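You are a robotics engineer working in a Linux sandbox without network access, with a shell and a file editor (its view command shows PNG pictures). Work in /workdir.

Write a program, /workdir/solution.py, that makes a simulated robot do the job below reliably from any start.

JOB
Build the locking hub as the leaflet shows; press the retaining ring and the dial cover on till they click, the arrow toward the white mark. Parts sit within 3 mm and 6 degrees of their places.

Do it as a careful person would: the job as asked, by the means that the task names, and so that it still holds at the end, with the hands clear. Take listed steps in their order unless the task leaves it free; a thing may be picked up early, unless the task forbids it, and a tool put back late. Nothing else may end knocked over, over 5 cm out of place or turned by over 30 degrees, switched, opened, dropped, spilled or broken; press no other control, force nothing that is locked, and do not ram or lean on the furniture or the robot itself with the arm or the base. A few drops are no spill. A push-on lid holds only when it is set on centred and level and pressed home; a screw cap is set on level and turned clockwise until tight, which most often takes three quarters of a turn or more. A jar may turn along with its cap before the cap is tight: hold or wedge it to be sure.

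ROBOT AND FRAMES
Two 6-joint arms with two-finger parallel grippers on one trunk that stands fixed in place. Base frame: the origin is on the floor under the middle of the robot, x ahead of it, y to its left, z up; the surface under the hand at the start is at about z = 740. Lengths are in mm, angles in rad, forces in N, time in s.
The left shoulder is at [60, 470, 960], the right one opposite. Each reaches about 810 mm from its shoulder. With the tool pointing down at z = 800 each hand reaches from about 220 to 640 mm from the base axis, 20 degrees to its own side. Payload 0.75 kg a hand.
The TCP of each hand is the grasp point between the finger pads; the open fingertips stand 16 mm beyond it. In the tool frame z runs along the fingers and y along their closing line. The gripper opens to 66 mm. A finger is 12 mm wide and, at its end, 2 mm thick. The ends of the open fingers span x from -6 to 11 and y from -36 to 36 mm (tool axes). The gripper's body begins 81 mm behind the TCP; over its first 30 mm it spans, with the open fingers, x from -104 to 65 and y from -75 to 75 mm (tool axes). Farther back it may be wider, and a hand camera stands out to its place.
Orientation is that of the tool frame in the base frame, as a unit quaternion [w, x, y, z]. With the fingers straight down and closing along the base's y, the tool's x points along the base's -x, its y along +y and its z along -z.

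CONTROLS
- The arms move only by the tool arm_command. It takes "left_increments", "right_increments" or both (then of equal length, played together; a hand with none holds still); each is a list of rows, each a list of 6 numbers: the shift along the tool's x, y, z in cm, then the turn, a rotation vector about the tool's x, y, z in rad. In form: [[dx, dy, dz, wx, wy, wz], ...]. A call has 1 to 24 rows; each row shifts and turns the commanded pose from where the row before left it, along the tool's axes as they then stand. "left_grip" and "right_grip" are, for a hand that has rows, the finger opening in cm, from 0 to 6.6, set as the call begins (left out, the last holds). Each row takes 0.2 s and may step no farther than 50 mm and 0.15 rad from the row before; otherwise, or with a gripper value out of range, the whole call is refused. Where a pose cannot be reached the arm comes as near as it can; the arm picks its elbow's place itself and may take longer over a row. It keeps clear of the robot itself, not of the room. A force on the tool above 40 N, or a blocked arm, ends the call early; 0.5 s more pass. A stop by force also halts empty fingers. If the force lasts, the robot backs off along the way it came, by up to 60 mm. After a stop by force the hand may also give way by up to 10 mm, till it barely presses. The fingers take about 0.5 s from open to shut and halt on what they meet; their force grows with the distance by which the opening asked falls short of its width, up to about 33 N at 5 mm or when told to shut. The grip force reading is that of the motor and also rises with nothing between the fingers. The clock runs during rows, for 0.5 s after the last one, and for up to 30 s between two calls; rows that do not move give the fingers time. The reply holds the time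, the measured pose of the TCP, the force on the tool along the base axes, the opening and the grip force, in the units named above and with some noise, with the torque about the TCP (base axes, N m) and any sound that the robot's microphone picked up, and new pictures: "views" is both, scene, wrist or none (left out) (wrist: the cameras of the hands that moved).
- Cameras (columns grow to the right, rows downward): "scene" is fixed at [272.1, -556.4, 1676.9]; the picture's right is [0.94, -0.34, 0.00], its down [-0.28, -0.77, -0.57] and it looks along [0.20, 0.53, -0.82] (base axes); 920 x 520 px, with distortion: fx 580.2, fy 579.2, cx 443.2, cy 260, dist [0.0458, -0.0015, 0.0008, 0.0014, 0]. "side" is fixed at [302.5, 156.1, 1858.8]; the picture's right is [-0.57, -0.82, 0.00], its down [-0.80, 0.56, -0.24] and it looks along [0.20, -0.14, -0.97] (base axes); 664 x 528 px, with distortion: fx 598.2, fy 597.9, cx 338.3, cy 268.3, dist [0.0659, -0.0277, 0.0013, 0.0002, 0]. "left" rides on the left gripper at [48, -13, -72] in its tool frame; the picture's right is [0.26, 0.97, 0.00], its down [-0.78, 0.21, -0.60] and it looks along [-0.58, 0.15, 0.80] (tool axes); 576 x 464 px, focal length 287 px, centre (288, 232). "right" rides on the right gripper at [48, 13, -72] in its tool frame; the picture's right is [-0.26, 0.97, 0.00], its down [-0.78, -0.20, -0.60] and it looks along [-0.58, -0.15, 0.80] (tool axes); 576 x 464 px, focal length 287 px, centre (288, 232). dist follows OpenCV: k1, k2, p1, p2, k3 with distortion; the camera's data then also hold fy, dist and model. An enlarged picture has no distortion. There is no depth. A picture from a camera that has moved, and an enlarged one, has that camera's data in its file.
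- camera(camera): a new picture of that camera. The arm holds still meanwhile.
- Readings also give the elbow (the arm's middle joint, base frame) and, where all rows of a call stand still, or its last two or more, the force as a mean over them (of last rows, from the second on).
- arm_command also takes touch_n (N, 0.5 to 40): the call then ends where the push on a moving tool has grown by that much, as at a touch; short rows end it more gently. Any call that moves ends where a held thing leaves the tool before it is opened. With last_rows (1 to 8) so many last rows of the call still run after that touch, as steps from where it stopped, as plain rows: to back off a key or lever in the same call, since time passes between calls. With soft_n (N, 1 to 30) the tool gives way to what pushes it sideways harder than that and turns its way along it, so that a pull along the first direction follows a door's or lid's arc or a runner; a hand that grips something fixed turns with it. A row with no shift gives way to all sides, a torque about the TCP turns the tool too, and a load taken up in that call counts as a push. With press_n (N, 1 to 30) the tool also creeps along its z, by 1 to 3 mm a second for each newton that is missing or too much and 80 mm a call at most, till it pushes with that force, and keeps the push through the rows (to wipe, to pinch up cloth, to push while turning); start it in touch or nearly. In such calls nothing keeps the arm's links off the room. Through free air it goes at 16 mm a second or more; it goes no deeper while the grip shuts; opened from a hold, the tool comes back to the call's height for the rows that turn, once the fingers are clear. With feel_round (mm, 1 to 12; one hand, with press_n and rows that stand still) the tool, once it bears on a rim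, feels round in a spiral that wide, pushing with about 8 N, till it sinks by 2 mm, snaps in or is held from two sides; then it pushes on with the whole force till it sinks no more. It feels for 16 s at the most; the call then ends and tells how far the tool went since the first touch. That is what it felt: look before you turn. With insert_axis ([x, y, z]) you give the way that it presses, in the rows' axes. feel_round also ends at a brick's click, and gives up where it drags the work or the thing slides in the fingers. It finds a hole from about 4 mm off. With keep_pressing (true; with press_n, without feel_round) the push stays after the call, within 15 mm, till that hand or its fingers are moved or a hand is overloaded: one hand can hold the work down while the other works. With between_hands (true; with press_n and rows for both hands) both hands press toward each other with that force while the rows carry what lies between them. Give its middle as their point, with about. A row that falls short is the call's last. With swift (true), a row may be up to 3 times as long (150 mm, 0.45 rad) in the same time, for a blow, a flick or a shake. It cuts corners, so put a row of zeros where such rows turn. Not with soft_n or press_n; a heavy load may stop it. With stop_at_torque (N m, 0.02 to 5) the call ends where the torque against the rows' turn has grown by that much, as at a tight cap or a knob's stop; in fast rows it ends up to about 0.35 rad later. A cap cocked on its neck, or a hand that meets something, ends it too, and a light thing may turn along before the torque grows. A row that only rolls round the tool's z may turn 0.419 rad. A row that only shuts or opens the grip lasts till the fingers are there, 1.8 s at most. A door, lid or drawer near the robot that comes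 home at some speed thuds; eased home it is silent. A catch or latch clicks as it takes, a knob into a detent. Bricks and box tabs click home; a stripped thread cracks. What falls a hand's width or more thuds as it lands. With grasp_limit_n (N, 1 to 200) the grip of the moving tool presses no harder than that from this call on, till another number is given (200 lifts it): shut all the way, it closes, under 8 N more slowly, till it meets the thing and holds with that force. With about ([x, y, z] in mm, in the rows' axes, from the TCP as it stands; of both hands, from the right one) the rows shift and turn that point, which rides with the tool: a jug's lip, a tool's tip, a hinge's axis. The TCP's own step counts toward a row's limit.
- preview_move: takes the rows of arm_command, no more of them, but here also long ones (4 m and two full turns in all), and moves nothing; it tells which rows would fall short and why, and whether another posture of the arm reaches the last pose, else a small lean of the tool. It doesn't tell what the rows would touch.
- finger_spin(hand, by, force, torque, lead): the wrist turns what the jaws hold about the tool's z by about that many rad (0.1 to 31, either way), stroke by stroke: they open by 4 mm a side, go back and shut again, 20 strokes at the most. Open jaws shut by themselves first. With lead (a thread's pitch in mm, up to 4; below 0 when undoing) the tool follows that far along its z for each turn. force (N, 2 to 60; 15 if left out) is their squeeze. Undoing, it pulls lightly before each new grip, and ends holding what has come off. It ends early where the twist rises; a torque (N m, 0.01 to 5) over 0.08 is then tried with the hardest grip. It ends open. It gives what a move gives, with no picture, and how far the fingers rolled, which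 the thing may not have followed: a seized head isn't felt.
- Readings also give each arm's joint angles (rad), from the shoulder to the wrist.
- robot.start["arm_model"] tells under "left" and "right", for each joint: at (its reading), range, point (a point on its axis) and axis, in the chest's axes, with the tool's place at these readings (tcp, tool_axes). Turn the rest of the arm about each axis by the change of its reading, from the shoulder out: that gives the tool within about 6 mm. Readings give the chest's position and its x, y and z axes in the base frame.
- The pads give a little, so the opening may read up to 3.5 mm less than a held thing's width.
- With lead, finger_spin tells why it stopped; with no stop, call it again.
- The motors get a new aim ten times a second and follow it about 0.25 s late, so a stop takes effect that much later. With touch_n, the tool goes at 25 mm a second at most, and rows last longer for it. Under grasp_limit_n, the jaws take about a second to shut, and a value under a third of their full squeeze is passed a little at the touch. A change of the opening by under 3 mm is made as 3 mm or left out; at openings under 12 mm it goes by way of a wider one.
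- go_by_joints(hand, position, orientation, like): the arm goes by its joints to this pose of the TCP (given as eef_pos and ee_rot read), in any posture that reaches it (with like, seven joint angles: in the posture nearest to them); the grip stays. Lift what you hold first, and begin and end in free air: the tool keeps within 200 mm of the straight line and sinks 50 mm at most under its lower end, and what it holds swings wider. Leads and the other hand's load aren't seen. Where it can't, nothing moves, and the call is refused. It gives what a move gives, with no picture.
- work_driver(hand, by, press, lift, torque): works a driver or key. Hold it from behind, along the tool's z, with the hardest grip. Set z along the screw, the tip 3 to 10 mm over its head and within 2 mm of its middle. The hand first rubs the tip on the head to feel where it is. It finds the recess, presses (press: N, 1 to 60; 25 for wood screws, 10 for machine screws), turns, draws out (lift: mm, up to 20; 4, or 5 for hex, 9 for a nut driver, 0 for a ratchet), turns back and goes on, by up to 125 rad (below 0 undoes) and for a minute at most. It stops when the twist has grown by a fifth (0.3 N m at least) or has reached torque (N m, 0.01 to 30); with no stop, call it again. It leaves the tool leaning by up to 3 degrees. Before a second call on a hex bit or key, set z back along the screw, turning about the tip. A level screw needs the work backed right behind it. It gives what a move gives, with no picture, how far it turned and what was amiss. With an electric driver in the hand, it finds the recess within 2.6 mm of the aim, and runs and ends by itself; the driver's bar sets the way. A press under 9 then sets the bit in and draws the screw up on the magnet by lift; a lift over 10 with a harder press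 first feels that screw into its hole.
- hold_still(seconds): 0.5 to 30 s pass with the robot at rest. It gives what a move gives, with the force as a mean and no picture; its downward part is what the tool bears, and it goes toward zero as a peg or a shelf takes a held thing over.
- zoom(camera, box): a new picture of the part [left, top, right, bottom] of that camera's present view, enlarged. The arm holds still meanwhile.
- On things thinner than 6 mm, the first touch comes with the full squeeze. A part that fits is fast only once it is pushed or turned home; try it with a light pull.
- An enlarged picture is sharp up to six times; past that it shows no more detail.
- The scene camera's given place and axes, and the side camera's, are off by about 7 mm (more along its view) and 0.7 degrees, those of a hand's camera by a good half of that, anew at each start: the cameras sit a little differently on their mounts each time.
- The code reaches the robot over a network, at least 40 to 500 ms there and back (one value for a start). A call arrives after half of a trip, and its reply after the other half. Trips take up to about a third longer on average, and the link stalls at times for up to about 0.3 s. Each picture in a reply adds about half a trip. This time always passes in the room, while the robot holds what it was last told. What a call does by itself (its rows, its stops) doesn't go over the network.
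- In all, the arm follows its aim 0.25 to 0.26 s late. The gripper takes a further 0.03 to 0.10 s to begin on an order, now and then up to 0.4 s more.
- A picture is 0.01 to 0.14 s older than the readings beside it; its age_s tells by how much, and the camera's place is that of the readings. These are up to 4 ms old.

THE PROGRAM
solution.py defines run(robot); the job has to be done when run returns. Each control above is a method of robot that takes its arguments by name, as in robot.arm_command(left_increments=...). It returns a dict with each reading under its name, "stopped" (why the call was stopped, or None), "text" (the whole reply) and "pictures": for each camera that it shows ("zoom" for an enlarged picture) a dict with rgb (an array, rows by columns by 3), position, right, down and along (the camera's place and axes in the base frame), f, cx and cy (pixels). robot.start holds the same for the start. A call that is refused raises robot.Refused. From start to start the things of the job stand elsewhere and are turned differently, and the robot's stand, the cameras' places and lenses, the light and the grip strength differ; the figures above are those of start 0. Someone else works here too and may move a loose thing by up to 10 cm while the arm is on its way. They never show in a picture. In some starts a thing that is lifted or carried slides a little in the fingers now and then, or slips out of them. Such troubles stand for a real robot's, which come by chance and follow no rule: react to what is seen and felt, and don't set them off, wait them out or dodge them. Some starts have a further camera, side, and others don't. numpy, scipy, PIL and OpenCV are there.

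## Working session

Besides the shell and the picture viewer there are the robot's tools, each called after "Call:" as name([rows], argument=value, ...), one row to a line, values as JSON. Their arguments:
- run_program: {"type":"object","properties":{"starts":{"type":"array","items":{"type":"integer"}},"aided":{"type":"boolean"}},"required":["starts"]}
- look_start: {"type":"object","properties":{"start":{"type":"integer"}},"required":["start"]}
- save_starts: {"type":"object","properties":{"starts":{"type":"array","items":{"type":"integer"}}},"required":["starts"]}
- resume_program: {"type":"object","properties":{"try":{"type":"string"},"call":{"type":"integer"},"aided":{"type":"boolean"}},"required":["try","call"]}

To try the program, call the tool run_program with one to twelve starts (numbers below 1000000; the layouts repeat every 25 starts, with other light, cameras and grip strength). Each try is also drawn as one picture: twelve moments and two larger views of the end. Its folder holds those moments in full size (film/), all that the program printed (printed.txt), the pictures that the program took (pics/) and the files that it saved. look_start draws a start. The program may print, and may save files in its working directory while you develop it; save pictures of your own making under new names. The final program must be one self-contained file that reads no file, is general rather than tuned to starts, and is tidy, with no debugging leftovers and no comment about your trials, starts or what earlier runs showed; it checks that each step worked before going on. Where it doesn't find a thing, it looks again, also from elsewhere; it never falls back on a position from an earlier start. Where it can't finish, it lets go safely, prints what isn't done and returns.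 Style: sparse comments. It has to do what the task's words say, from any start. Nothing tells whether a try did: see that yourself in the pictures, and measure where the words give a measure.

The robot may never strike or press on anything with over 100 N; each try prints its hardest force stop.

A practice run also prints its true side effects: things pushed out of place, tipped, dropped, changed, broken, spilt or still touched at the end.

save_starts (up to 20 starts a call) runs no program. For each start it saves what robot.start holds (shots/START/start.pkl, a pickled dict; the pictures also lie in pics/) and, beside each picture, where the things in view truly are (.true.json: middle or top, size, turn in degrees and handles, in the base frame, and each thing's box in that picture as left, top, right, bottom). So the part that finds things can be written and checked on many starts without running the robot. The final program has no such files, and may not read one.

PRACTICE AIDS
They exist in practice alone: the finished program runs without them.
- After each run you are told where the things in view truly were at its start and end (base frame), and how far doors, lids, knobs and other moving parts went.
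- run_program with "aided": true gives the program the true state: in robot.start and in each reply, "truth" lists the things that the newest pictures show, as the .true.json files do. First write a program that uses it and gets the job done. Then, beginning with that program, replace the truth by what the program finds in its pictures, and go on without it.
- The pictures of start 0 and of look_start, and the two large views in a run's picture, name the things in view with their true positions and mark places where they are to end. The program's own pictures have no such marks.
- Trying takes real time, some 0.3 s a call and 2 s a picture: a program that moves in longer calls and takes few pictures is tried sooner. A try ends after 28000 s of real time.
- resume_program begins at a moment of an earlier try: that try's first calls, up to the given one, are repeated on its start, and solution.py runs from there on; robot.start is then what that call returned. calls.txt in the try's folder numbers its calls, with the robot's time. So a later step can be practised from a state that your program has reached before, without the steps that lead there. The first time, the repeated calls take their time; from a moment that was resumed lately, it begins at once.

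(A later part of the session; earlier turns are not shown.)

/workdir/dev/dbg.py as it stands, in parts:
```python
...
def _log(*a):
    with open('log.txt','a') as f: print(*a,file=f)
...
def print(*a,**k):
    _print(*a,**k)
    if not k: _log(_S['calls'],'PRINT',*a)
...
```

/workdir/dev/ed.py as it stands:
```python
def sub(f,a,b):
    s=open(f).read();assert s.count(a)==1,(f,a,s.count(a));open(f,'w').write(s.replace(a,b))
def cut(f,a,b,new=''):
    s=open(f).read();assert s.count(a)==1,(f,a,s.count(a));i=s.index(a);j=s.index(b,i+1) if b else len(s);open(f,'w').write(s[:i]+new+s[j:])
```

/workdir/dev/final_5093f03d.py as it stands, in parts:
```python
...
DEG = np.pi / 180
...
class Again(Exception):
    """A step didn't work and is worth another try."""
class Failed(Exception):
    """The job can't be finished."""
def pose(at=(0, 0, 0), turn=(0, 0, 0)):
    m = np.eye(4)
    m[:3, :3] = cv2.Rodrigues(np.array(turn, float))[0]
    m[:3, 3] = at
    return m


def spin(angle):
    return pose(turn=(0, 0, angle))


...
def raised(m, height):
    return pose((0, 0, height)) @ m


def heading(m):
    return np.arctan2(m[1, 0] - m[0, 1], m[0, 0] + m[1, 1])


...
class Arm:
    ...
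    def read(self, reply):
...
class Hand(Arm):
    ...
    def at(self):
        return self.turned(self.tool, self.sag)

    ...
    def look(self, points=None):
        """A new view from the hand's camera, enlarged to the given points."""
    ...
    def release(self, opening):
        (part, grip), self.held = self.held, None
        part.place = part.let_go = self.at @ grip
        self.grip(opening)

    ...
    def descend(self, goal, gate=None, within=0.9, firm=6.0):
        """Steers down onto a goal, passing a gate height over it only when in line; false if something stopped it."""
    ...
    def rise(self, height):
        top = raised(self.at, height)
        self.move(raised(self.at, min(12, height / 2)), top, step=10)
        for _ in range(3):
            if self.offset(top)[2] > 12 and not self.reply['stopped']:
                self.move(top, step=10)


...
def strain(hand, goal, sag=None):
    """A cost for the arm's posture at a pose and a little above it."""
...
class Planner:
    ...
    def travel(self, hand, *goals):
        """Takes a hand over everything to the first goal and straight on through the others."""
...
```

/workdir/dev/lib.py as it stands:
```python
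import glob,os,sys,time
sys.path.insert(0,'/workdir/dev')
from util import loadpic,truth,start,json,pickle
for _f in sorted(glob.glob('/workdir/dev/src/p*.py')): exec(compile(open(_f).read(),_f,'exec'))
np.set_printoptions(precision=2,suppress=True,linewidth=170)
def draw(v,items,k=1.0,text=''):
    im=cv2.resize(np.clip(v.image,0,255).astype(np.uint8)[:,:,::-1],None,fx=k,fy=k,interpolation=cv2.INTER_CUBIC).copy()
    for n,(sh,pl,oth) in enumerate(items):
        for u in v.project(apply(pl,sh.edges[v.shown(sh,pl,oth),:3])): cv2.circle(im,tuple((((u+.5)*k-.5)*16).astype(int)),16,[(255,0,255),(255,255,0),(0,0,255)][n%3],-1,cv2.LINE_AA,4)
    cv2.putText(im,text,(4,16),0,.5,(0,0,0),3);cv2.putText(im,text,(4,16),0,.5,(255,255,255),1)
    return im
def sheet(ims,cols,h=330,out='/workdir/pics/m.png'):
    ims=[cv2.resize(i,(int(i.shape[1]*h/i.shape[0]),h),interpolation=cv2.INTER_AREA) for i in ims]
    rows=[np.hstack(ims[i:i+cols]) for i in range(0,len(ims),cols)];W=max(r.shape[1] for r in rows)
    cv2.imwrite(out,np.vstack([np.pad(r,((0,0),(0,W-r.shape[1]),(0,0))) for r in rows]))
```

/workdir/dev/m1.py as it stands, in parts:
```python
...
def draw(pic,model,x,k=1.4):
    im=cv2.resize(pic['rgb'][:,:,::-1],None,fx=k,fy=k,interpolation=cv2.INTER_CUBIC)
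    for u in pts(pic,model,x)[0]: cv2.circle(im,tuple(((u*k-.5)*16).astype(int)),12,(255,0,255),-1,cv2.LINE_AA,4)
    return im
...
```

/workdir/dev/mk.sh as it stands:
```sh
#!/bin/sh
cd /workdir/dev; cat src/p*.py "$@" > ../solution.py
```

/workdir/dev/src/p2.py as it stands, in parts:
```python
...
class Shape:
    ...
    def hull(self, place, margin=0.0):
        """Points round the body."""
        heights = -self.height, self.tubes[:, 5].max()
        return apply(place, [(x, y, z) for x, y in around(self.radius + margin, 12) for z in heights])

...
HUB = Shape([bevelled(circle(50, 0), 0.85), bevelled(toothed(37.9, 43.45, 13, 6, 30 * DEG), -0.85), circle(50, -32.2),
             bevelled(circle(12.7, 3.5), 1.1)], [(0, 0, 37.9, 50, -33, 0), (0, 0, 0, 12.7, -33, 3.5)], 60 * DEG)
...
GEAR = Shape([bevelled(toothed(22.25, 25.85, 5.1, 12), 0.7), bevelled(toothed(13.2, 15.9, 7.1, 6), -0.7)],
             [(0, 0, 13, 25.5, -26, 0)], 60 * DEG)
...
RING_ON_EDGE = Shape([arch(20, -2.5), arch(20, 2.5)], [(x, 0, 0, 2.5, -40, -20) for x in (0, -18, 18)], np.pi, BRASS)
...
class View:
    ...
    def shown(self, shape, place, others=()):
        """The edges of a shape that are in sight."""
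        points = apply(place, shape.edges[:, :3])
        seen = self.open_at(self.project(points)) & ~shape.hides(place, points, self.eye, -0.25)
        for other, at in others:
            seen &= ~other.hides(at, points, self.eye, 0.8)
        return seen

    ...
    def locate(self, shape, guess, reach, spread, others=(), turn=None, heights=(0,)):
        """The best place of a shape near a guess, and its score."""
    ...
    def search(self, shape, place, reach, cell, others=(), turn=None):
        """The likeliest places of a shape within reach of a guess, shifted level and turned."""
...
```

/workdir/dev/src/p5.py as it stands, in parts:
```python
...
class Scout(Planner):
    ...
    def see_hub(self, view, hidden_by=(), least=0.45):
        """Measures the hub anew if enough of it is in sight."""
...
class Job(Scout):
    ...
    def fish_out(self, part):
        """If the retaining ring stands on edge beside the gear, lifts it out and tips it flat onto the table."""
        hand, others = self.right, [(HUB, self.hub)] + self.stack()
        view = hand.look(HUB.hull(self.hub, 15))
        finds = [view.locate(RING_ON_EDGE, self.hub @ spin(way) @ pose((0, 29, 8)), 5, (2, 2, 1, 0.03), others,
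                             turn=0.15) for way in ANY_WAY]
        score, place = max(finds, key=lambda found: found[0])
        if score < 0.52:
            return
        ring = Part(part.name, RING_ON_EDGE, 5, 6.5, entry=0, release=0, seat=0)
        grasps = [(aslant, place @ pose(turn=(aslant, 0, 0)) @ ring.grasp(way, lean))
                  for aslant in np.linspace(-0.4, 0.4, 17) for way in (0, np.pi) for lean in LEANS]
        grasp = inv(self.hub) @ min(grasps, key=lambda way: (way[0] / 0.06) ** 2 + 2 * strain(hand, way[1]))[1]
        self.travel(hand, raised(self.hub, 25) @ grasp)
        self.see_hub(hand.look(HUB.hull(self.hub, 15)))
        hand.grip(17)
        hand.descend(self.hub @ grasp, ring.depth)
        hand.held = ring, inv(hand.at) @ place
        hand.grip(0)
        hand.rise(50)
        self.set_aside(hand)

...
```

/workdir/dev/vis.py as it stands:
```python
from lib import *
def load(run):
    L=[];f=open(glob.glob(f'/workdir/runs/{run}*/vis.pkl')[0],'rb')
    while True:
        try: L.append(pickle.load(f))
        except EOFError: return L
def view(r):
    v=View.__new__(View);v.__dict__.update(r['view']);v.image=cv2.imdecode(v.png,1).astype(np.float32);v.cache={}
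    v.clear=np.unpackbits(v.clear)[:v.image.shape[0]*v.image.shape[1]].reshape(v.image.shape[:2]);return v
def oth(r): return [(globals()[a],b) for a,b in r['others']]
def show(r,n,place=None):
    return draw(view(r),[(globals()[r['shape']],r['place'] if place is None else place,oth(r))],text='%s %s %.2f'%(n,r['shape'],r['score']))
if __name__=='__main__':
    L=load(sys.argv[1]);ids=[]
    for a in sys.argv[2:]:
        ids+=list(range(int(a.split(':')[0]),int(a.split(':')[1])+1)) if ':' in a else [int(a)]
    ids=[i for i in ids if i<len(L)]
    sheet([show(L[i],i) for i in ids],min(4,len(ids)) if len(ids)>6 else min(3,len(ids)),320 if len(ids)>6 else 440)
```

```bash
cd /workdir/dev; grep -v RING_ON_EDGE ../runs/088*/log.txt | sed -n 1,75p | cut -c1-200
```

```text
195 fit retaining ring
  197 grip (1) 66 -> 65.9
   v0 STUDDED_HUB r12 0.84 [ 561.8 -151.4  825.6] d [ 0.4  0.3 -0.2] tilt [-0.  0.] yaw 175.9 0.2s
   v1 RING r8 0.41 [ 555.7 -154.4  832.8] d [-6.1 -3.   5.2] tilt [-0.7 -0. ] yaw 175.9 0.1s
   v2 RING r8 0.41 [ 555.9 -154.3  832.9] d [-5.9 -3.   0.4] tilt [0.6 0.3] yaw 175.9 0.1s
   v3 RING r8 0.32 [ 557.5 -154.1  837.2] d [-4.3 -2.8 -0.4] tilt [ 1.2 -2.4] yaw 175.9 0.1s
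   v4 STUDDED_HUB r12 0.81 [ 562.5 -151.1  825.4] d [ 0.7  0.2 -0.2] tilt [0.3 0.2] yaw 175.8 0.1s
   v5 RING r8 0.36 [ 558.7 -156.6  831.8] d [-4.1 -5.6  4.2] tilt [-0.5 -0.5] yaw 175.8 0.1s
   v6 RING r8 0.37 [ 558.6 -156.6  831.9] d [-4.2 -5.7 -0.6] tilt [-0.3 -0.5] yaw 175.8 0.1s
   v7 RING r8 0.34 [ 558.3 -156.5  834.4] d [-4.5 -5.6 -3.1] tilt [-6.5 -2.9] yaw 175.8 0.1s
   v8 STUDDED_HUB r12 0.86 [ 561.5 -151.6  826.1] d [-1.3 -0.7  0.5] tilt [-0.6 -0. ] yaw 175.9 0.1s
   v9 RING r8 0.39 [ 554.6 -151.4  833. ] d [-6.2  0.3  5.2] tilt [ 1.2 -0.2] yaw 175.9 0.1s
   v10 RING r8 0.36 [ 554.5 -151.4  833.3] d [-6.3  0.3  0.5] tilt [2.2 0.2] yaw 175.9 0.1s
   v11 RING r8 0.24 [ 554.3 -155.6  837.2] d [-6.5 -3.9 -0.6] tilt [ 0.2 -1.1] yaw 175.9 0.1s
  202 see_seat (7) None
202 fish_out retaining ring
   v36 STUDDED_HUB r12 0.87 [ 558.7 -150.4  825.5] d [-2.   1.3 -0.3] tilt [ 0.2 -0.1] yaw 175.9 0.1s
  206 grip (1) 17 -> 17.7
  218 descend False 1.2,-1.5,22 0.5,0.3,20 2.1,1.7,20 1.0,1.1,16 0.1,0.2,13 0.5,0.6,11 0.0,0.5,8 -2.1,-1.2,1 -0.9,-0.3,1 -0.9,-0.3,1 1.6,1.6,2 1.6,1.4,1 1.6,1.4,1(F6)
      T thrust washer [560.0, -151.0, 797.0] -155.0 0
      T retaining ring [556.0, -122.0, 815.0] -168.0 90
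  219 grip (1) 0 -> 4.2
      T retaining ring [555.0, -122.0, 869.0] -168.0 90
220 put_down right 
      T retaining ring [431.0, 55.0, 879.0] -147.0 70
      T retaining ring [415.0, 68.0, 778.0] -145.0 68
  230 descend False -0.7,-1.0,30 -2.1,-2.7,22 -0.4,0.5,21 -0.4,0.6,19 0.4,-0.1,16 0.8,0.3,15 0.4,0.6,12 -0.2,0.6,11 0.1,1.2,11(F7)
      T retaining ring [415.0, 70.0, 759.0] -145.0 68
      T retaining ring [417.0, 67.0, 755.0] -144.0 42
  231 grip (1) 23 -> 23.2
      T retaining ring [418.0, 63.0, 742.0] -149.0 0
232 find retaining ring
232 survey  
  spot 40 RING 0.91/0.92/0.79
  240 survey (8) hub [ 559. -150.  826.] board 245 thrust [ 2. -1.] drive [ 1. -2.] retaining [-1. -5.] return [5. 5.] clutch [-0. -2.] cam [ 0. -2.] dial [-1.  1.] dial [ 0. -3.]
  240 plan (0) right lean 19 q [ 0.97 -0.34  0.69  0.02  0.88 -0.09] spot None
  243 grip (1) 66 -> 65.7
   v40 RING r50 0.87 [421.8  61.4 739.7] d [  5.    3.3 -17.3] tilt [-0.4 -0.4] yaw -0.0 0.1s
   v41 RING r6 0.87 [421.8  61.4 739.8] d [-0.  -0.   0.1] tilt [-0.3 -0.4] yaw -0.0 0.0s
   v42 DIAL_SPRING r6 0.52 [426.8  66.7 728.8] d [  5.    5.3 -10.9] tilt [ -2.4 -10.1] yaw -0.1 0.1s
   v43 RAILS r3 0.00 [421.2  60.6 734.3] d [0. 0. 0.] tilt [-0. -0.] yaw -0.0 0.1s
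  244 plan (0) right lean 19 q [ 0.97 -0.29  0.66  0.02  0.86 -0.09] spot None
  246 grip (1) 58 -> 57.8
   v44 RING r45 0.82 [418.6  62.5 740.4] d [-2.5  1.9  1.1] tilt [0.9 0. ] yaw -0.0 0.1s
247 pick right retaining ring 
  252 descend True 1.9,-1.5,8 2.4,1.8,8 0.9,0.7,3 1.0,1.2,3 0.7,1.5,1
   v45 RING r7 0.82 [419.2  62.  740.7] d [-0.1 -0.5  0.4] tilt [0.2 0.4] yaw -0.0 0.1s
  263 descend False 0.8,1.8,12 -2.2,-0.7,5 -1.4,-1.7,4 -0.3,-0.4,4 1.2,1.0,5 -0.4,-0.4,1 -0.2,-0.2,1 0.2,0.1,1 0.2,0.1,1 0.3,0.3,1(F6) 0.3,0.3,1(F7)
   v46 RING r4 0.80 [419.4  62.  740.7] d [ 0.1 -0.1 -0. ] tilt [-0.  0.] yaw -0.0 0.0s
      T retaining ring [421.0, 65.0, 743.0] -149.0 0
  265 grip (1) 0 -> 38.8
      T retaining ring [421.0, 67.0, 778.0] -149.0 1
      T retaining ring [422.0, 68.0, 781.0] -149.0 1
   v47 RING r4 0.87 [423.   67.3 779. ] d [0.9 0.2 2.6] tilt [-0.8 -0.6] yaw 0.1 0.0s
267 insert retaining ring
      T retaining ring [556.0, -151.0, 865.0] -171.0 1
   v48 RING r4 0.85 [ 556.2 -150.5  865.8] d [-1.5 -0.5 -2.2] tilt [ 0.3 -0.9] yaw -19.1 0.0s
   v49 STUDDED_HUB r12 0.90 [ 559.5 -149.4  825.6] d [0.6 1.  0. ] tilt [ 0.7 -0.5] yaw 176.0 0.1s
  269 watch (1) [ 3.7  1.  40.1] tilt [0.4 0.4] yaw 164.8
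      T retaining ring [559.0, -150.0, 845.0] -171.0 0
  272 descend True -0.6,-0.0,5 0.1,0.3,2 0.3,0.7,0
      T retaining ring [561.0, -149.0, 841.0] -171.0 0
   v50 RING r4 0.77 [ 560.9 -149.2  841.1] d [ 0.4  0.1 -0.3] tilt [ 0.3 -0.1] yaw -19.1 0.0s
   v51 STUDDED_HUB r12 0.87 [ 560.4 -149.9  825.5] d [ 0.2 -0.  -0.1] tilt [-0.  0.] yaw 176.0 0.1s
  273 watch (1) [-0.5 -0.8 15.6] tilt [-0.3  0.1] yaw 165.0
  280 descend True 0.6,0.7,11 2.2,1.5,11 1.7,1.0,8 1.5,0.6,6 -0.4,-0.7,3 -0.0,-0.5,2 -0.0,-0.4,0 0.4,-0.2,-1
      T retaining ring [560.0, -150.0, 829.0] -171.0 0
   v52 RING r4 0.76 [ 560.7 -150.2  829.3] d [ 0.1 -0.1 -0.3] tilt [ 0.2 -0.2] yaw -19.1 0.0s
   v53 STUDDED_HUB r12 0.87 [ 560.6 -149.9  825.6] d [ 0.2 -0.   0.1] tilt [0.  0.1] yaw 176.0 0.1s
  281 watch (1) [-0.1  0.3  3.8] tilt [-0.2  0.3] yaw 164.9
  282 grip (1) 45 -> 44.6
283 push retaining ring
  284 grip (1) 31 -> 30.6
   v54 STUDDED_HUB r12 0.89 [ 561.  -149.9  825.4] d [ 0.4  0.  -0.1] tilt [-0.5  0.4] yaw 175.9 0.1s
  296 descend False 0.1,-0.8,24 1.3,-0.1,22 -0.1,1.1,19 0.2,1.2,18 1.0,0.3,14 0.7,-0.2,12 0.7,-0.5,10 -0.7,0.6,7 -0.5,0.8,7(F5) 0.2,1.0,7(F8) 1.3,1.9,7(F10)
```

```bash
cd /workdir/dev; ls *.py | tr '\n' ' '; python3 - <<'E'
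import glob,re
for f in sorted(glob.glob('/workdir/runs/0[4-8]*/log.txt')):
    L=open(f).read().split('\n')
    for i,l in enumerate(L):
        m=re.search('PRINT.*the (.*) is not in the fingers',l)
        if m:
            n=m[1]; prev=[x for x in L[:i] if re.match(r'\d+ (pick|insert|put_down)',x)][-1].split()[1]
            T=[x for x in L[:i+30] if x.startswith('      T '+n)]
            j=next((k for k in range(i,len(L)) if re.match(r'\d+ (pick|push|fit)',L[k])),len(L))
            T=[x for x in L[:j] if x.startswith('      T '+n)]
            print(f.split('/')[-2],prev,T[-1][8:] if T else n)
E
```

```text
a1.py a2.py a3.py a4.py base0.py base1.py bias.py c1.py chk.py dbg.py dims.py drop.py e.py e10.py e2.py e3.py e4.py e5.py e6.py e7.py e8.py e9.py ed.py exp.py final_5093f03d.py final_80845a05.py gear.py k1.py lib.py m1.py m2.py m3.py m4.py m5.py mont.py prof.py shape.py sl.py st.py stats.py stub.py t1.py t10.py t11.py t12.py t13.py t14.py t15.py t16.py t17.py t18.py t19.py t2.py t20.py t21.py t22.py t23.py t24.py t25.py t26.py t27.py t28.py t29.py t3.py t30.py t31.py t32.py t33.py t34.py t35.py t36.py t37.py t38.py t39.py t4.py t40.py t41.py t42.py t43.py t44.py t45.py t46.py t47.py t48.py t49.py t5.py t50.py t51.py t52.py t53.py t54.py t55.py t56.py t57.py t58.py t59.py t6.py t60.py t7.py t8.py t9.py util.py verb.py vis.py x1.py x2.py 041_start3 pick thrust washer [384.0, -234.0, 751.0] -84.0 21
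041_start3 pick thrust washer [384.0, -234.0, 751.0] -84.0 21
042_start3 pick thrust washer [472.0, -250.0, 776.0] 147.0 0
043_start3 pick retaining ring [457.0, -323.0, 750.0] -95.0 0
043_start3 pick return spring [547.0, -241.0, 836.0] 148.0 3
043_start3 pick cam cup [523.0, -397.0, 754.0] -150.0 0
043_start3 pick dial spring [482.0, -256.0, 789.0] 40.0 90
049_start112 pick retaining ring [513.0, 125.0, 762.0] -106.0 0
049_start112 pick clutch ring [348.0, -294.0, 746.0] 96.0 0
049_start123 put_down drive gear [696.0, 121.0, 753.0] -113.0 0
052_start101 pick retaining ring [383.0, 25.0, 742.0] -135.0 0
052_start104 insert thrust washer [272.0, 66.0, 742.0] -131.0 0
052_start105 insert thrust washer [419.0, 47.0, 742.0] -47.0 0
054_start202 pick thrust washer [486.0, 193.0, 762.0] -109.0 0
054_start202 put_down drive gear [638.0, 90.0, 785.0] -133.0 16
054_start205 put_down drive gear [566.0, 170.0, 763.0] 72.0 0
054_start205 pick drive gear [429.0, 79.0, 753.0] 74.0 0
054_start205 pick dial cover [451.0, -378.0, 766.0] 138.0 0
054_start213 insert dial cover [442.0, -516.0, 766.0] 44.0 0
054_start218 pick drive gear [608.0, 248.0, 763.0] -140.0 0
056_start300 insert clutch ring [476.0, -262.0, 746.0] -155.0 180
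056_start303 pick dial cover [401.0, -435.0, 766.0] -97.0 0
056_start311 insert cam cup [559.0, -150.0, 834.0] -51.0 0
056_start316 insert clutch ring [512.0, -282.0, 746.0] -100.0 0
056_start320 pick thrust washer [465.0, 206.0, 762.0] -108.0 0
056_start320 insert clutch ring [381.0, -364.0, 746.0] -78.0 0
056_start323 pick dial cover [615.0, -479.0, 766.0] 40.0 0
062_start404 pick return spring [681.0, 234.0, 754.0] 79.0 15
062_start404 put_down return spring [714.0, 225.0, 747.0] 44.0 0
062_start407 insert clutch ring [591.0, -314.0, 746.0] -3.0 0
069_start505 pick thrust washer [460.0, 218.0, 762.0] -63.0 0
069_start508 insert clutch ring [386.0, -182.0, 746.0] 178.0 0
069_start511 insert clutch ring [518.0, -366.0, 746.0] 69.0 0
070_start500 pick drive gear [383.0, 119.0, 753.0] -168.0 0
070_start516 put_down drive gear [382.0, 46.0, 753.0] -103.0 0
070_start517 insert thrust washer [402.0, 17.0, 742.0] -149.0 0
070_start517 pick drive gear [401.0, 16.0, 753.0] -70.0 0
070_start517 insert clutch ring [450.0, -501.0, 746.0] -168.0 0
070_start520 pick drive gear [532.0, 153.0, 763.0] 61.0 0
074_start600 insert thrust washer [382.0, 73.0, 742.0] -148.0 0
074_start600 insert clutch ring [545.0, -283.0, 746.0] 110.0 0
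074_start605 put_down retaining ring [434.0, 60.0, 742.0] 9.0 180
074_start606 pick drive gear [493.0, 216.0, 763.0] -9.0 0
076_start613 pick thrust washer [401.0, -78.0, 742.0] -130.0 0
077_start614 put_down thrust washer [371.0, 16.0, 742.0] -138.0 0
080_start614 put_down drive gear [415.0, -138.0, 753.0] 42.0 0
086_start1074 pick thrust washer [553.0, 168.0, 762.0] -81.0 0
088_start1074 pick return spring [320.0, -5.0, 747.0] 122.0 0
```

```bash
cd /workdir/dev; cat > fish.py <<'E'
_sa=Job.set_aside;_A=[215,250,275,320,10,55,90,125]
def _sa2(s,hand):
    ring,grip=hand.held
    if ring.shape is not RING_ON_EDGE: return _sa(s,hand)
    if not _A: _sa(s,hand);raise Failed('test over')
    a=_A.pop(0);_log('PUT BACK',a)
    v=hand.look(ring.shape.hull(hand.at@grip,10));sc,m=v.locate(ring.shape,hand.at@grip,4,(2,2,1,0.05),turn=0.1);_log('held',sc)
    g=inv(hand.at)@(m if sc>0.5 else hand.at@grip)
    y=np.array([0,np.sign(g[1,1]),0]);z=g[:3,2]*(1,0,1);z/=norm(z);g[:3,:3]=np.c_[np.cross(y,z),y,z];g[1,3]=0;grip=g;hand.held=ring,grip
    rel=min((spin(a*DEG)@pose((0,29,-12))@spin(f)@pose(turn=(0,r,0))@pose((0,0,20))@inv(grip) for f in(0,np.pi) for r in np.linspace(-.6,.6,13)),key=lambda r:strain(hand,raised(s.hub,15)@r))
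    s.travel(hand,raised(s.hub,55)@rel);s.see_hub(hand.look(HUB.hull(s.hub,15)))
    hand.descend(raised(s.hub,40)@rel);s.see_hub(hand.look(HUB.hull(s.hub,15)))
    hand.descend(raised(s.hub,14)@rel,18);hand.release(14);hand.rise(35)
    p=s.parts[2];p.let_go=ring.let_go;raise Again('put back at %d'%a)
Job.set_aside=_sa2
def _f(s,p): raise Failed('fetch')
Job.fetch=_f
E
echo '{"lost":1,"exec":"fish.py"}' > cfg.json; ./mk.sh dbg.py
```

```text
(no output)
```

Call:
resume_program(try="085_start1074", call=217, aided=true)

```text
start 1074: the program ran to its end; ended at 543 s after 134 calls; force stops 0; side effects: none; picture: runs/089_start1074/film.png
truly, at the start (base frame, mm): thrust washer middle [554.0, 168.0, 762.0], turned -83.0 degrees; drive gear middle [718.0, 142.0, 763.0], turned 70.0 degrees; return spring middle [326.0, -12.0, 747.0], turned 125.0 degrees; dial spring middle [379.0, -107.0, 746.0], turned -16.0 degrees; clutch ring middle [386.0, -303.0, 746.0], turned -173.0 degrees; cam cup middle [510.0, -412.0, 753.0], turned -78.0 degrees; retaining ring middle [564.0, 78.0, 762.0], turned -83.0 degrees; dial cover middle [675.0, -473.0, 766.0], turned 15.0 degrees; parts board middle [613.0, 129.0, 750.0], turned -83.0 degrees
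truly, at the end (base frame, mm): thrust washer middle [560.0, -150.0, 797.0], turned -155.0 degrees; drive gear middle [560.0, -150.0, 812.0], turned 89.0 degrees; return spring middle [326.0, -12.0, 747.0], turned 125.0 degrees; dial spring middle [379.0, -107.0, 746.0], turned -16.0 degrees; clutch ring middle [386.0, -303.0, 746.0], turned -173.0 degrees; cam cup middle [510.0, -412.0, 753.0], turned -78.0 degrees; retaining ring middle [549.0, -124.0, 814.0], turned -149.0 degrees; dial cover middle [675.0, -473.0, 766.0], turned 15.0 degrees
Trying again: put back at 215.
Stopped: the retaining ring was not found. Not fitted: retaining ring, return spring, clutch ring, cam cup, dial spring, dial cover
```

```bash
cd /workdir/dev; cat > fs.py <<'E'
import sys,glob,re
for f in sorted(glob.glob(f'/workdir/runs/{sys.argv[1]}*/log.txt')):
    S=[]
    for l in open(f):
        l=l.rstrip()
        if 'RING_ON_EDGE r5' in l: S.append(l.split()[3]); continue
        if S: print('  scores',sorted(S)[-3:]); S=[]
        if re.search('fish_out|PUT|PRINT|T retaining|T drive|!!|grip \(1\) 0|Error',l): print(l[:110])
        elif 'descend' in l: print(' ',*l.split()[:3],*l.split()[-2:])
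E
python3 fs.py 089
```

```text
202 fish_out retaining ring
  scores ['0.61', '0.69', '0.71']
  216 descend False 0.3,-0.2,1 0.3,-0.3,1(F8)
      T retaining ring [556.0, -121.0, 815.0] -168.0 90
  217 grip (1) 0 -> 4.4
      T retaining ring [554.0, -121.0, 869.0] -167.0 90
PUT BACK 215
      T retaining ring [547.0, -124.0, 869.0] -145.0 91
      T retaining ring [547.0, -124.0, 868.0] -145.0 91
  225 descend True 0.6,0.0,3 -1.0,-1.3,-4
      T retaining ring [545.0, -126.0, 852.0] -145.0 91
  235 descend True -0.2,0.1,1 -0.1,0.2,-2
      T retaining ring [546.0, -125.0, 828.0] -145.0 91
      T retaining ring [549.0, -124.0, 814.0] -149.0 73
237 PRINT Trying again: put back at 215.
245 fish_out retaining ring
  scores ['0.40', '0.40', '0.46']
328 PRINT Stopped: the retaining ring was not found. Not fitted: retaining ring, return spring, clutch ring, c/workdir/dev/fs.py:8: SyntaxWarning: invalid escape sequence '\('
  if re.search('fish_out|PUT|PRINT|T retaining|T drive|!!|grip \(1\) 0|Error',l): print(l[:110])
```

```bash
cd /workdir/dev; sed -i "s/re.search('fish_out/re.search(r'fish_out/" fs.py; cat > e.py <<'E'
from ed import *
cut('src/p5.py','        finds = [view.locate(RING_ON_EDGE','        score, place = max(finds','''        guesses = [self.hub @ spin(way) @ pose((0, 29, -12), (slant, 0, 0)) @ pose((0, 0, 19.5))
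                   for way in ANY_WAY for slant in (0, -0.15, -0.3)]
        finds = [view.locate(RING_ON_EDGE, guess, 5, (2, 2, 1, 0.04), others, turn=0.15) for guess in guesses]
''')
E
python3 e.py; cat >> fish.py <<'E'
Job.find=_f
E
./mk.sh dbg.py
```

```text
(no output)
```

Call:
resume_program(try="085_start1074", call=217, aided=true)

```text
start 1074: the program ran to its end; ended at 404 s after 56 calls; force stops 0; side effects: none; picture: runs/090_start1074/film.png
truly, at the start (base frame, mm): thrust washer middle [554.0, 168.0, 762.0], turned -83.0 degrees; drive gear middle [718.0, 142.0, 763.0], turned 70.0 degrees; return spring middle [326.0, -12.0, 747.0], turned 125.0 degrees; dial spring middle [379.0, -107.0, 746.0], turned -16.0 degrees; clutch ring middle [386.0, -303.0, 746.0], turned -173.0 degrees; cam cup middle [510.0, -412.0, 753.0], turned -78.0 degrees; retaining ring middle [564.0, 78.0, 762.0], turned -83.0 degrees; dial cover middle [675.0, -473.0, 766.0], turned 15.0 degrees; parts board middle [613.0, 129.0, 750.0], turned -83.0 degrees
truly, at the end (base frame, mm): thrust washer middle [560.0, -150.0, 797.0], turned -155.0 degrees; drive gear middle [560.0, -150.0, 812.0], turned 89.0 degrees; return spring middle [326.0, -12.0, 747.0], turned 125.0 degrees; dial spring middle [379.0, -107.0, 746.0], turned -16.0 degrees; clutch ring middle [386.0, -303.0, 746.0], turned -173.0 degrees; cam cup middle [510.0, -412.0, 753.0], turned -78.0 degrees; retaining ring middle [546.0, -125.0, 814.0], turned -146.0 degrees; dial cover middle [675.0, -473.0, 766.0], turned 15.0 degrees
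Trying again: put back at 215.
Stopped: fetch. Not fitted: retaining ring, return spring, clutch ring, cam cup, dial spring, dial cover
```

```bash
cd /workdir/dev; python3 fs.py 090
```

```text
202 fish_out retaining ring
  scores ['0.58', '0.66', '0.69']
  217 descend False 0.3,0.1,2 0.7,0.4,2(F6)
      T retaining ring [556.0, -121.0, 815.0] -169.0 91
  218 grip (1) 0 -> 4.2
      T retaining ring [555.0, -122.0, 869.0] -169.0 90
PUT BACK 215
      T retaining ring [546.0, -124.0, 870.0] -146.0 92
      T retaining ring [546.0, -124.0, 869.0] -146.0 92
  226 descend True -0.2,-0.3,2 -0.1,-0.4,-0
      T retaining ring [544.0, -126.0, 857.0] -146.0 91
  237 descend True -0.0,-0.1,0 -0.1,-0.2,-1
      T retaining ring [545.0, -126.0, 830.0] -145.0 91
      T retaining ring [546.0, -125.0, 814.0] -146.0 74
239 PRINT Trying again: put back at 215.
247 fish_out retaining ring
  scores ['0.41', '0.42', '0.46']
248 PRINT Stopped: fetch. Not fitted: retaining ring, return spring, clutch ring, cam cup, dial spring, dial c
```

```bash
cd /workdir/dev; cat > t61.py <<'E'
from vis import *
L=load('090')
ims=[]
H=[r for r in L if r['shape']=='STUDDED_HUB'][-3:]
def P(m): return '%s tilt %s yaw %.1f'%(m[:3,3].round(1),(m[:2,2]/DEG).round(1),heading(m)/DEG)
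for r in H:
    v=view(r);hub=r['place'];o=[(HUB,hub),(GEAR,raised(hub,-3))]
    F=sorted((v.locate(RING_ON_EDGE,hub@spin(w)@pose((0,29,-12),(s,0,0))@pose((0,0,19.5)),5,(2,2,1,.04),o,turn=.15) for w in ANY_WAY for s in (0,-.15,-.3)),key=lambda f:-f[0])
    for f in F[:3]: print('%.2f'%f[0],P(inv(hub)@f[1]))
    t=hub@spin(213*DEG)@pose((1,28.6,-13),(-16*DEG,0,0))@pose((0,0,20))
    s,m=v.locate(RING_ON_EDGE,t,3,(1,1,1,.04),o,turn=.05);print('true',P(inv(hub)@t),s,P(inv(hub)@m),v.shown(RING_ON_EDGE,t,o).sum())
    ims.append(draw(v,[(RING_ON_EDGE,F[0][1],o),(RING_ON_EDGE,t,o)]))
sheet(ims,3,480)
E
python3 t61.py
```

```text
0.42 [ 20.1 -12.5   7.5] tilt [ 1.1 -1.4] yaw -137.4
0.42 [ 12.5 -19.3   7.2] tilt [-0.  -0.9] yaw -156.4
0.41 [ -5.2 -28.4   7.3] tilt [  2.1 -10.9] yaw -162.3
true [ 17.7 -29.2   6.2] tilt [  8.6 -13.2] yaw -147.0 0.22754952 [ 14.8 -25.7   5.7] tilt [  8.4 -14.4] yaw -146.4 46
0.57 [ 11.4 -19.3   7.4] tilt [-2.7  2.8] yaw -153.0
0.47 [-20.8  27.4   8.1] tilt [ 1.1 -0.3] yaw 37.9
0.45 [36.4  5.2  8. ] tilt [13.1  1.7] yaw -89.7
true [ 17.7 -29.2   6.2] tilt [  8.6 -13.2] yaw -147.0 0.2621061 [ 14.7 -24.7   5.2] tilt [  7.8 -11.3] yaw -147.1 46
0.49 [ 15.3 -18.8   7.1] tilt [-2.6  5. ] yaw -154.5
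0.48 [12.7 32.5  7.1] tilt [-0.4  3.5] yaw -23.0
0.43 [18.  30.2  7.4] tilt [0.7 1.9] yaw -23.4
true [ 17.7 -29.2   6.2] tilt [  8.6 -13.2] yaw -147.0 0.33701232 [ 20.5 -30.4   5.4] tilt [  5.8 -14.2] yaw -151.1 46
```

View /workdir/pics/m.png

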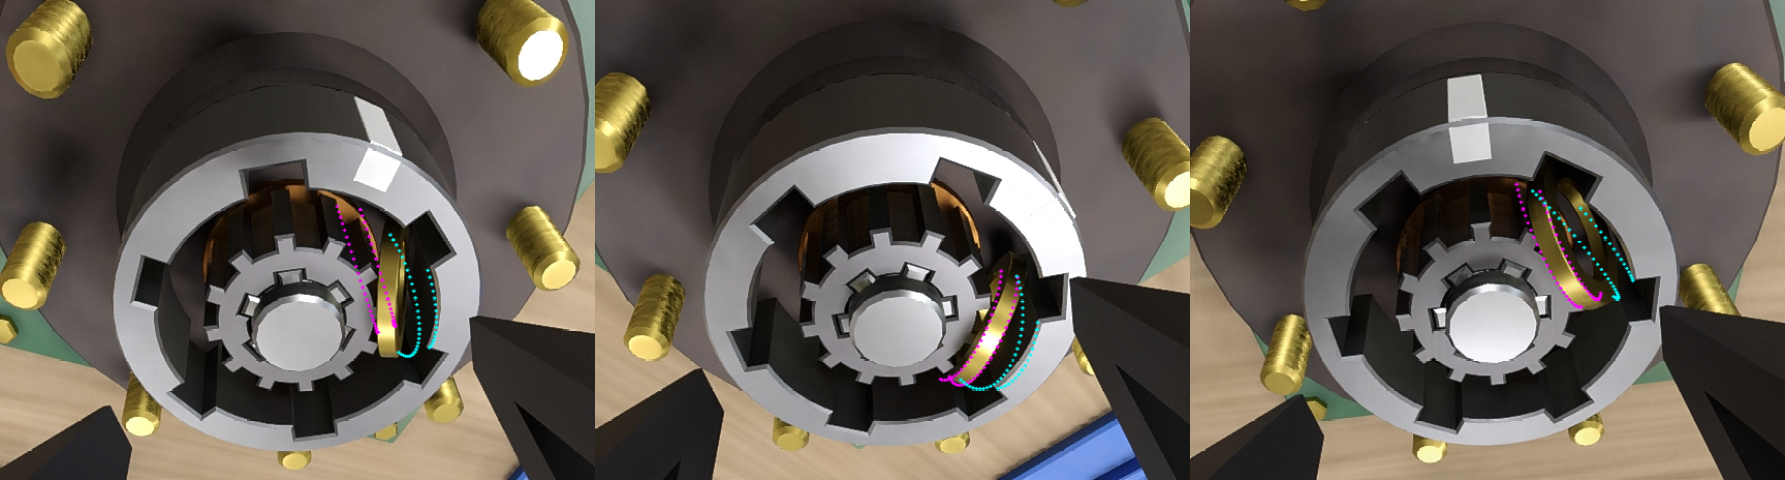

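```bash
cd /workdir/dev; sed -i 's/for slant in (0, -0.15, -0.3)\]/for slant in (-0.15, 0, 0.15, 0.3)]/' src/p5.py; sed -i 's/(0,-.15,-.3)/(-.15,0,.15,.3)/' t61.py; python3 t61.py | grep -v true; ./mk.sh dbg.py
```

```text
0.75 [ 18.5 -16.5   5.7] tilt [-8.7 10.7] yaw -154.2
0.74 [ 18.4 -16.4   6.8] tilt [-6.1 10.5] yaw -153.8
0.56 [ 12.1 -19.7   6.7] tilt [-10.3  12.4] yaw -150.5
0.70 [ 12.5 -18.5   7.3] tilt [-4.8 10.8] yaw -152.6
0.69 [ 12.  -19.3   6.6] tilt [-5.3 10.5] yaw -152.5
0.67 [ 11.3 -19.7   6.4] tilt [-7.8 10.8] yaw -151.8
0.61 [ 12.8 -20.    6.8] tilt [-7.1 12.6] yaw -150.8
0.61 [ 12.5 -20.    6.4] tilt [-7.4 12.9] yaw -150.6
0.60 [ 12.8 -20.    7.1] tilt [-7.5 12.1] yaw -150.9
```

Call:
resume_program(try="085_start1074", call=217, aided=true)

```text
start 1074: the program ran to its end; ended at 858 s after 374 calls; force stops 0; side effects: none; picture: runs/091_start1074/film.png
truly, at the start (base frame, mm): thrust washer middle [554.0, 168.0, 762.0], turned -83.0 degrees; drive gear middle [718.0, 142.0, 763.0], turned 70.0 degrees; return spring middle [326.0, -12.0, 747.0], turned 125.0 degrees; dial spring middle [379.0, -107.0, 746.0], turned -16.0 degrees; clutch ring middle [386.0, -303.0, 746.0], turned -173.0 degrees; cam cup middle [510.0, -412.0, 753.0], turned -78.0 degrees; retaining ring middle [564.0, 78.0, 762.0], turned -83.0 degrees; dial cover middle [675.0, -473.0, 766.0], turned 15.0 degrees; parts board middle [613.0, 129.0, 750.0], turned -83.0 degrees
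truly, at the end (base frame, mm): thrust washer middle [560.0, -150.0, 797.0], turned -155.0 degrees; drive gear middle [560.0, -150.0, 812.0], turned 91.0 degrees; return spring middle [326.0, -12.0, 747.0], turned 125.0 degrees; dial spring middle [379.0, -107.0, 746.0], turned -16.0 degrees; clutch ring middle [386.0, -303.0, 746.0], turned -173.0 degrees; cam cup middle [510.0, -412.0, 753.0], turned -78.0 degrees; retaining ring middle [415.0, 0.0, 742.0], turned -146.0 degrees; dial cover middle [675.0, -473.0, 766.0], turned 15.0 degrees
Trying again: put back at 215.
Trying again: put back at 250.
Trying again: put back at 275.
Trying again: put back at 320.
Trying again: put back at 10.
Trying again: put back at 55.
Trying again: put back at 90.
Trying again: put back at 125.
Stopped: test over. Not fitted: retaining ring, return spring, clutch ring, cam cup, dial spring, dial cover
```

```bash
cd /workdir/dev; python3 fs.py 091
```

```text
202 fish_out retaining ring
  scores ['0.71', '0.72', '0.72']
  217 descend False -0.1,0.0,2 0.3,0.3,2(F12)
      T retaining ring [556.0, -121.0, 815.0] -169.0 91
  218 grip (1) 0 -> 4.2
      T retaining ring [555.0, -122.0, 869.0] -168.0 90
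PUT BACK 215
      T retaining ring [545.0, -124.0, 870.0] -145.0 91
  226 descend True -0.2,0.3,3 0.1,0.1,-0
      T retaining ring [545.0, -126.0, 857.0] -145.0 91
  237 descend True -0.2,0.4,0 -0.2,-0.0,-1
      T retaining ring [545.0, -126.0, 831.0] -145.0 91
      T retaining ring [545.0, -125.0, 814.0] -145.0 73
239 PRINT Trying again: put back at 215.
247 fish_out retaining ring
  scores ['0.57', '0.57', '0.58']
  259 descend False -0.2,1.0,3 0.2,0.9,2(F7)
      T retaining ring [545.0, -125.0, 814.0] -145.0 74
  260 grip (1) 0 -> 4.4
      T retaining ring [544.0, -126.0, 869.0] -145.0 74
PUT BACK 250
      T retaining ring [532.0, -141.0, 862.0] -111.0 90
      T retaining ring [532.0, -141.0, 860.0] -111.0 90
  267 descend True -0.5,1.2,4 -1.3,-0.2,-1
      T retaining ring [531.0, -142.0, 849.0] -110.0 90
  277 descend True 0.1,-0.1,2 0.1,-0.6,0
      T retaining ring [532.0, -143.0, 825.0] -110.0 91
      T retaining ring [529.0, -152.0, 814.0] -97.0 90
279 PRINT Trying again: put back at 250.
287 fish_out retaining ring
  scores ['0.76', '0.77', '0.77']
  303 descend False 0.1,-0.2,2(F5) 0.3,-0.2,2(F9)
      T retaining ring [529.0, -152.0, 814.0] -98.0 90
  304 grip (1) 0 -> 4.4
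      T retaining ring [530.0, -152.0, 868.0] -98.0 90
PUT BACK 275
      T retaining ring [532.0, -153.0, 869.0] -85.0 89
      T retaining ring [531.0, -153.0, 866.0] -85.0 89
  311 descend True 0.5,-0.5,4 -0.0,0.5,-0
      T retaining ring [531.0, -152.0, 855.0] -85.0 89
  320 descend True -0.4,-0.4,4 0.1,-0.4,0
      T retaining ring [531.0, -153.0, 830.0] -85.0 89
      T retaining ring [530.0, -145.0, 815.0] -80.0 89
322 PRINT Trying again: put back at 275.
330 fish_out retaining ring
  scores ['0.66', '0.67', '0.67']
  345 descend False 0.2,0.0,1 0.3,0.0,0(F8)
  346 grip (1) 0 -> 4.2
      T retaining ring [530.0, -145.0, 869.0] -79.0 90
PUT BACK 320
      T retaining ring [540.0, -173.0, 863.0] 140.0 91
      T retaining ring [540.0, -173.0, 862.0] 139.0 91
  353 descend True -0.9,0.3,4 0.2,0.7,1
      T retaining ring [541.0, -172.0, 852.0] 140.0 91
  362 descend True 0.5,0.2,1 0.1,0.2,0
      T retaining ring [541.0, -173.0, 826.0] 140.0 91
      T retaining ring [549.0, -179.0, 815.0] 141.0 90
364 PRINT Trying again: put back at 320.
372 fish_out retaining ring
  scores ['0.64', '0.76', '0.79']
  390 descend False 0.3,-0.4,1 0.3,-0.3,1(F6)
      T retaining ring [549.0, -179.0, 815.0] 142.0 88
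  391 grip (1) 0 -> 4.4
      T retaining ring [548.0, -179.0, 869.0] 142.0 88
PUT BACK 10
      T retaining ring [564.0, -180.0, 866.0] -171.0 92
      T retaining ring [564.0, -180.0, 865.0] -171.0 92
  398 descend True 0.0,-0.3,2 0.3,-0.1,-1
      T retaining ring [565.0, -180.0, 854.0] -171.0 92
  407 descend True -0.3,0.1,1 -0.2,0.1,-0
      T retaining ring [564.0, -180.0, 830.0] -171.0 92
      T retaining ring [567.0, -176.0, 815.0] -176.0 99
409 PRINT Trying again: put back at 10.
417 fish_out retaining ring
  scores ['0.63', '0.64', '0.66']
  430 descend True 1.2,0.4,2 1.1,-0.2,0(F9)
      T retaining ring [566.0, -174.0, 814.0] -179.0 104
      T retaining ring [567.0, -176.0, 815.0] -175.0 99
  431 grip (1) 0 -> 4.2
      T drive gear [560.0, -150.0, 812.0] 88.0 0
      T retaining ring [565.0, -177.0, 868.0] -175.0 99
PUT BACK 55
      T retaining ring [589.0, -168.0, 870.0] -128.0 93
      T retaining ring [589.0, -168.0, 869.0] -128.0 92
  438 descend True 0.1,-1.7,3 -0.6,-0.4,-0
      T retaining ring [586.0, -165.0, 857.0] -126.0 91
  448 descend True 0.0,0.4,1 -0.6,0.2,-1
      T retaining ring [585.0, -164.0, 830.0] -126.0 90
      T retaining ring [586.0, -164.0, 818.0] -115.0 84
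450 PRINT Trying again: put back at 55.
458 fish_out retaining ring
  scores ['0.71', '0.72', '0.73']
  474 descend False 0.5,-0.6,1 0.4,-0.5,1(F8)
      T drive gear [560.0, -150.0, 812.0] 91.0 0
      T retaining ring [586.0, -164.0, 818.0] -115.0 85
  475 grip (1) 0 -> 4.2
      T retaining ring [586.0, -165.0, 872.0] -114.0 85
PUT BACK 90
      T retaining ring [586.0, -165.0, 873.0] -114.0 85
      T retaining ring [592.0, -150.0, 872.0] -91.0 90
      T retaining ring [592.0, -150.0, 871.0] -91.0 90
  482 descend True 1.1,-0.8,7 -0.4,-0.8,1
      T retaining ring [590.0, -149.0, 860.0] -90.0 89
  494 descend True 0.0,0.2,1 -0.1,0.1,-1
      T retaining ring [590.0, -148.0, 832.0] -91.0 90
      T retaining ring [592.0, -145.0, 815.0] -88.0 90
496 PRINT Trying again: put back at 90.
504 fish_out retaining ring
  scores ['0.64', '0.65', '0.68']
  516 descend True -1.1,-0.3,4 -1.7,-0.5,-0
      T retaining ring [592.0, -145.0, 815.0] -85.0 90
  517 grip (1) 0 -> 4.4
      T retaining ring [593.0, -143.0, 868.0] -88.0 96
PUT BACK 125
      T retaining ring [593.0, -143.0, 870.0] -88.0 96
      T retaining ring [546.0, -156.0, 861.0] -42.0 87
  523 descend True -15.3,-9.0,8 -8.3,-5.3,-7
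      T retaining ring [577.0, -136.0, 844.0] -77.0 95
  527 descend True -0.9,-3.6,1 -1.1,-3.6,-3
      T retaining ring [584.0, -133.0, 824.0] -93.0 96
      T retaining ring [586.0, -142.0, 815.0] -82.0 103
529 PRINT Trying again: put back at 125.
537 fish_out retaining ring
  scores ['0.77', '0.78', '0.78']
  554 descend False 1.4,0.2,1(F6) 1.9,0.2,1(F12)
      T drive gear [560.0, -150.0, 812.0] 91.0 1
      T retaining ring [585.0, -142.0, 815.0] -83.0 103
      T drive gear [560.0, -150.0, 812.0] 91.0 0
      T retaining ring [586.0, -141.0, 815.0] -78.0 101
  555 grip (1) 0 -> 4.4
      T retaining ring [586.0, -142.0, 867.0] -78.0 102
      T retaining ring [432.0, -2.0, 875.0] -126.0 112
      T retaining ring [432.0, -1.0, 778.0] -127.0 112
  564 descend False -0.7,-2.5,12 0.5,-0.9,12(F6)
      T retaining ring [431.0, -1.0, 759.0] -127.0 113
      T retaining ring [425.0, -2.0, 757.0] -134.0 128
      T retaining ring [415.0, 0.0, 742.0] -146.0 180
566 PRINT Stopped: test over. Not fitted: retaining ring, return spring, clutch ring, cam cup, dial spring, di
```

```bash
cd /workdir/dev && echo '{}' > cfg.json && ./mk.sh && cd .. && md5sum solution.py && grep -nE "truth|open\(|json|pickle|imwrite|imread|\.save" solution.py; python3 -m py_compile solution.py && echo ok; awk 'length>120' solution.py; diff dev/final_5093f03d.py solution.py; M=$(md5sum solution.py | cut -c1-8); cp solution.py dev/final_$M.py; rm -rf dev/src_bak_f; cp -r dev/src dev/src_bak_f
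```

```text
c1a02143c4af50c43f52e0e34565953e  solution.py
ok
276a277,283
> def arch(radius, y):
>     """The top of an upright circle that lies along x."""
>     a = np.linspace(-1.3, 1.3, 30)
>     c, s = np.cos(a), np.sin(a)
>     return np.c_[radius * s, y + 0 * a, radius * (c - 1), c, 0 * a, -s, 0 * a]
> 
> 
286a294
> RING_ON_EDGE = Shape([arch(20, -2.5), arch(20, 2.5)], [(x, 0, 0, 2.5, -40, -20) for x in (0, -18, 18)], np.pi, BRASS)
473a482,483
>                 if best[0] > 0.7:
>                     break
479,480c489,491
<                 if best[0] > 0.7:
<                     return best
---
>         if shape is COVER and best[0] > 0.4:
>             place = self.refine(shape, self.by_dial(best[1]), spread, (1, 0.7, 0.5, 0.4), others)
>             return self.score(shape, place, others), place
482a494,498
>     def by_dial(self, place):
>         """The cover's place with its heading taken from the dial alone, since round edges fit at any heading."""
>         angles = np.arange(0, 2 * np.pi, 0.01)
>         return place @ spin(max(angles, key=lambda angle: self.score(DIAL, place @ spin(angle)) + 0.04 * np.cos(angle)))
> 
1162,1163d1177
<         if part.shape is COVER and afresh:
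<             place = view.locate(DIAL, place, 2, (0.3, 0.3, 0.3, 0.002))[1]
1308c1322,1323
<         spots = [pose((x, y, TABLE + part.shape.height), (0, 0, turn))
---
>         slant = pose(turn=(0.4 if part.shape is RING_ON_EDGE else 0, 0, 0))
>         spots = [pose((x, y, TABLE + part.shape.height), (0, 0, turn)) @ slant
1311a1327,1349
>     def fish_out(self, part):
>         """If the retaining ring stands on edge beside the gear, lifts it out and tips it flat onto the table."""
>         hand, others = self.right, [(HUB, self.hub)] + self.stack()
>         view = hand.look(HUB.hull(self.hub, 15))
>         guesses = [self.hub @ spin(way) @ pose((0, 29, -12), (slant, 0, 0)) @ pose((0, 0, 19.5))
>                    for way in ANY_WAY for slant in (-0.15, 0, 0.15, 0.3)]
>         finds = [view.locate(RING_ON_EDGE, guess, 5, (2, 2, 1, 0.04), others, turn=0.15) for guess in guesses]
>         score, place = max(finds, key=lambda found: found[0])
>         if score < 0.52:
>             return
>         ring = Part(part.name, RING_ON_EDGE, 5, 6.5, entry=0, release=0, seat=0)
>         grasps = [(aslant, place @ pose(turn=(aslant, 0, 0)) @ ring.grasp(way, lean))
>                   for aslant in np.linspace(-0.4, 0.4, 17) for way in (0, np.pi) for lean in LEANS]
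>         grasp = inv(self.hub) @ min(grasps, key=lambda way: (way[0] / 0.06) ** 2 + 2 * strain(hand, way[1]))[1]
>         self.travel(hand, raised(self.hub, 25) @ grasp)
>         self.see_hub(hand.look(HUB.hull(self.hub, 15)))
>         hand.grip(17)
>         hand.descend(self.hub @ grasp, ring.depth)
>         hand.held = ring, inv(hand.at) @ place
>         hand.grip(0)
>         hand.rise(50)
>         self.set_aside(hand)
> 
1398a1437,1440
>             if part.shape is COVER and abs(heading(off)) > (6 if self.right.clicked else 4) * DEG:
>                 if self.right.clicked:
>                     raise Failed('the arrow does not point at the white mark')
>                 return False
1402,1403d1443
<                 if part.shape is COVER and abs(heading(off)) > 6 * DEG:
<                     raise Failed('the arrow does not point at the white mark')
1425a1466,1467
>                     if part.place is None and part.shape is RING:
>                         self.fish_out(part)
```

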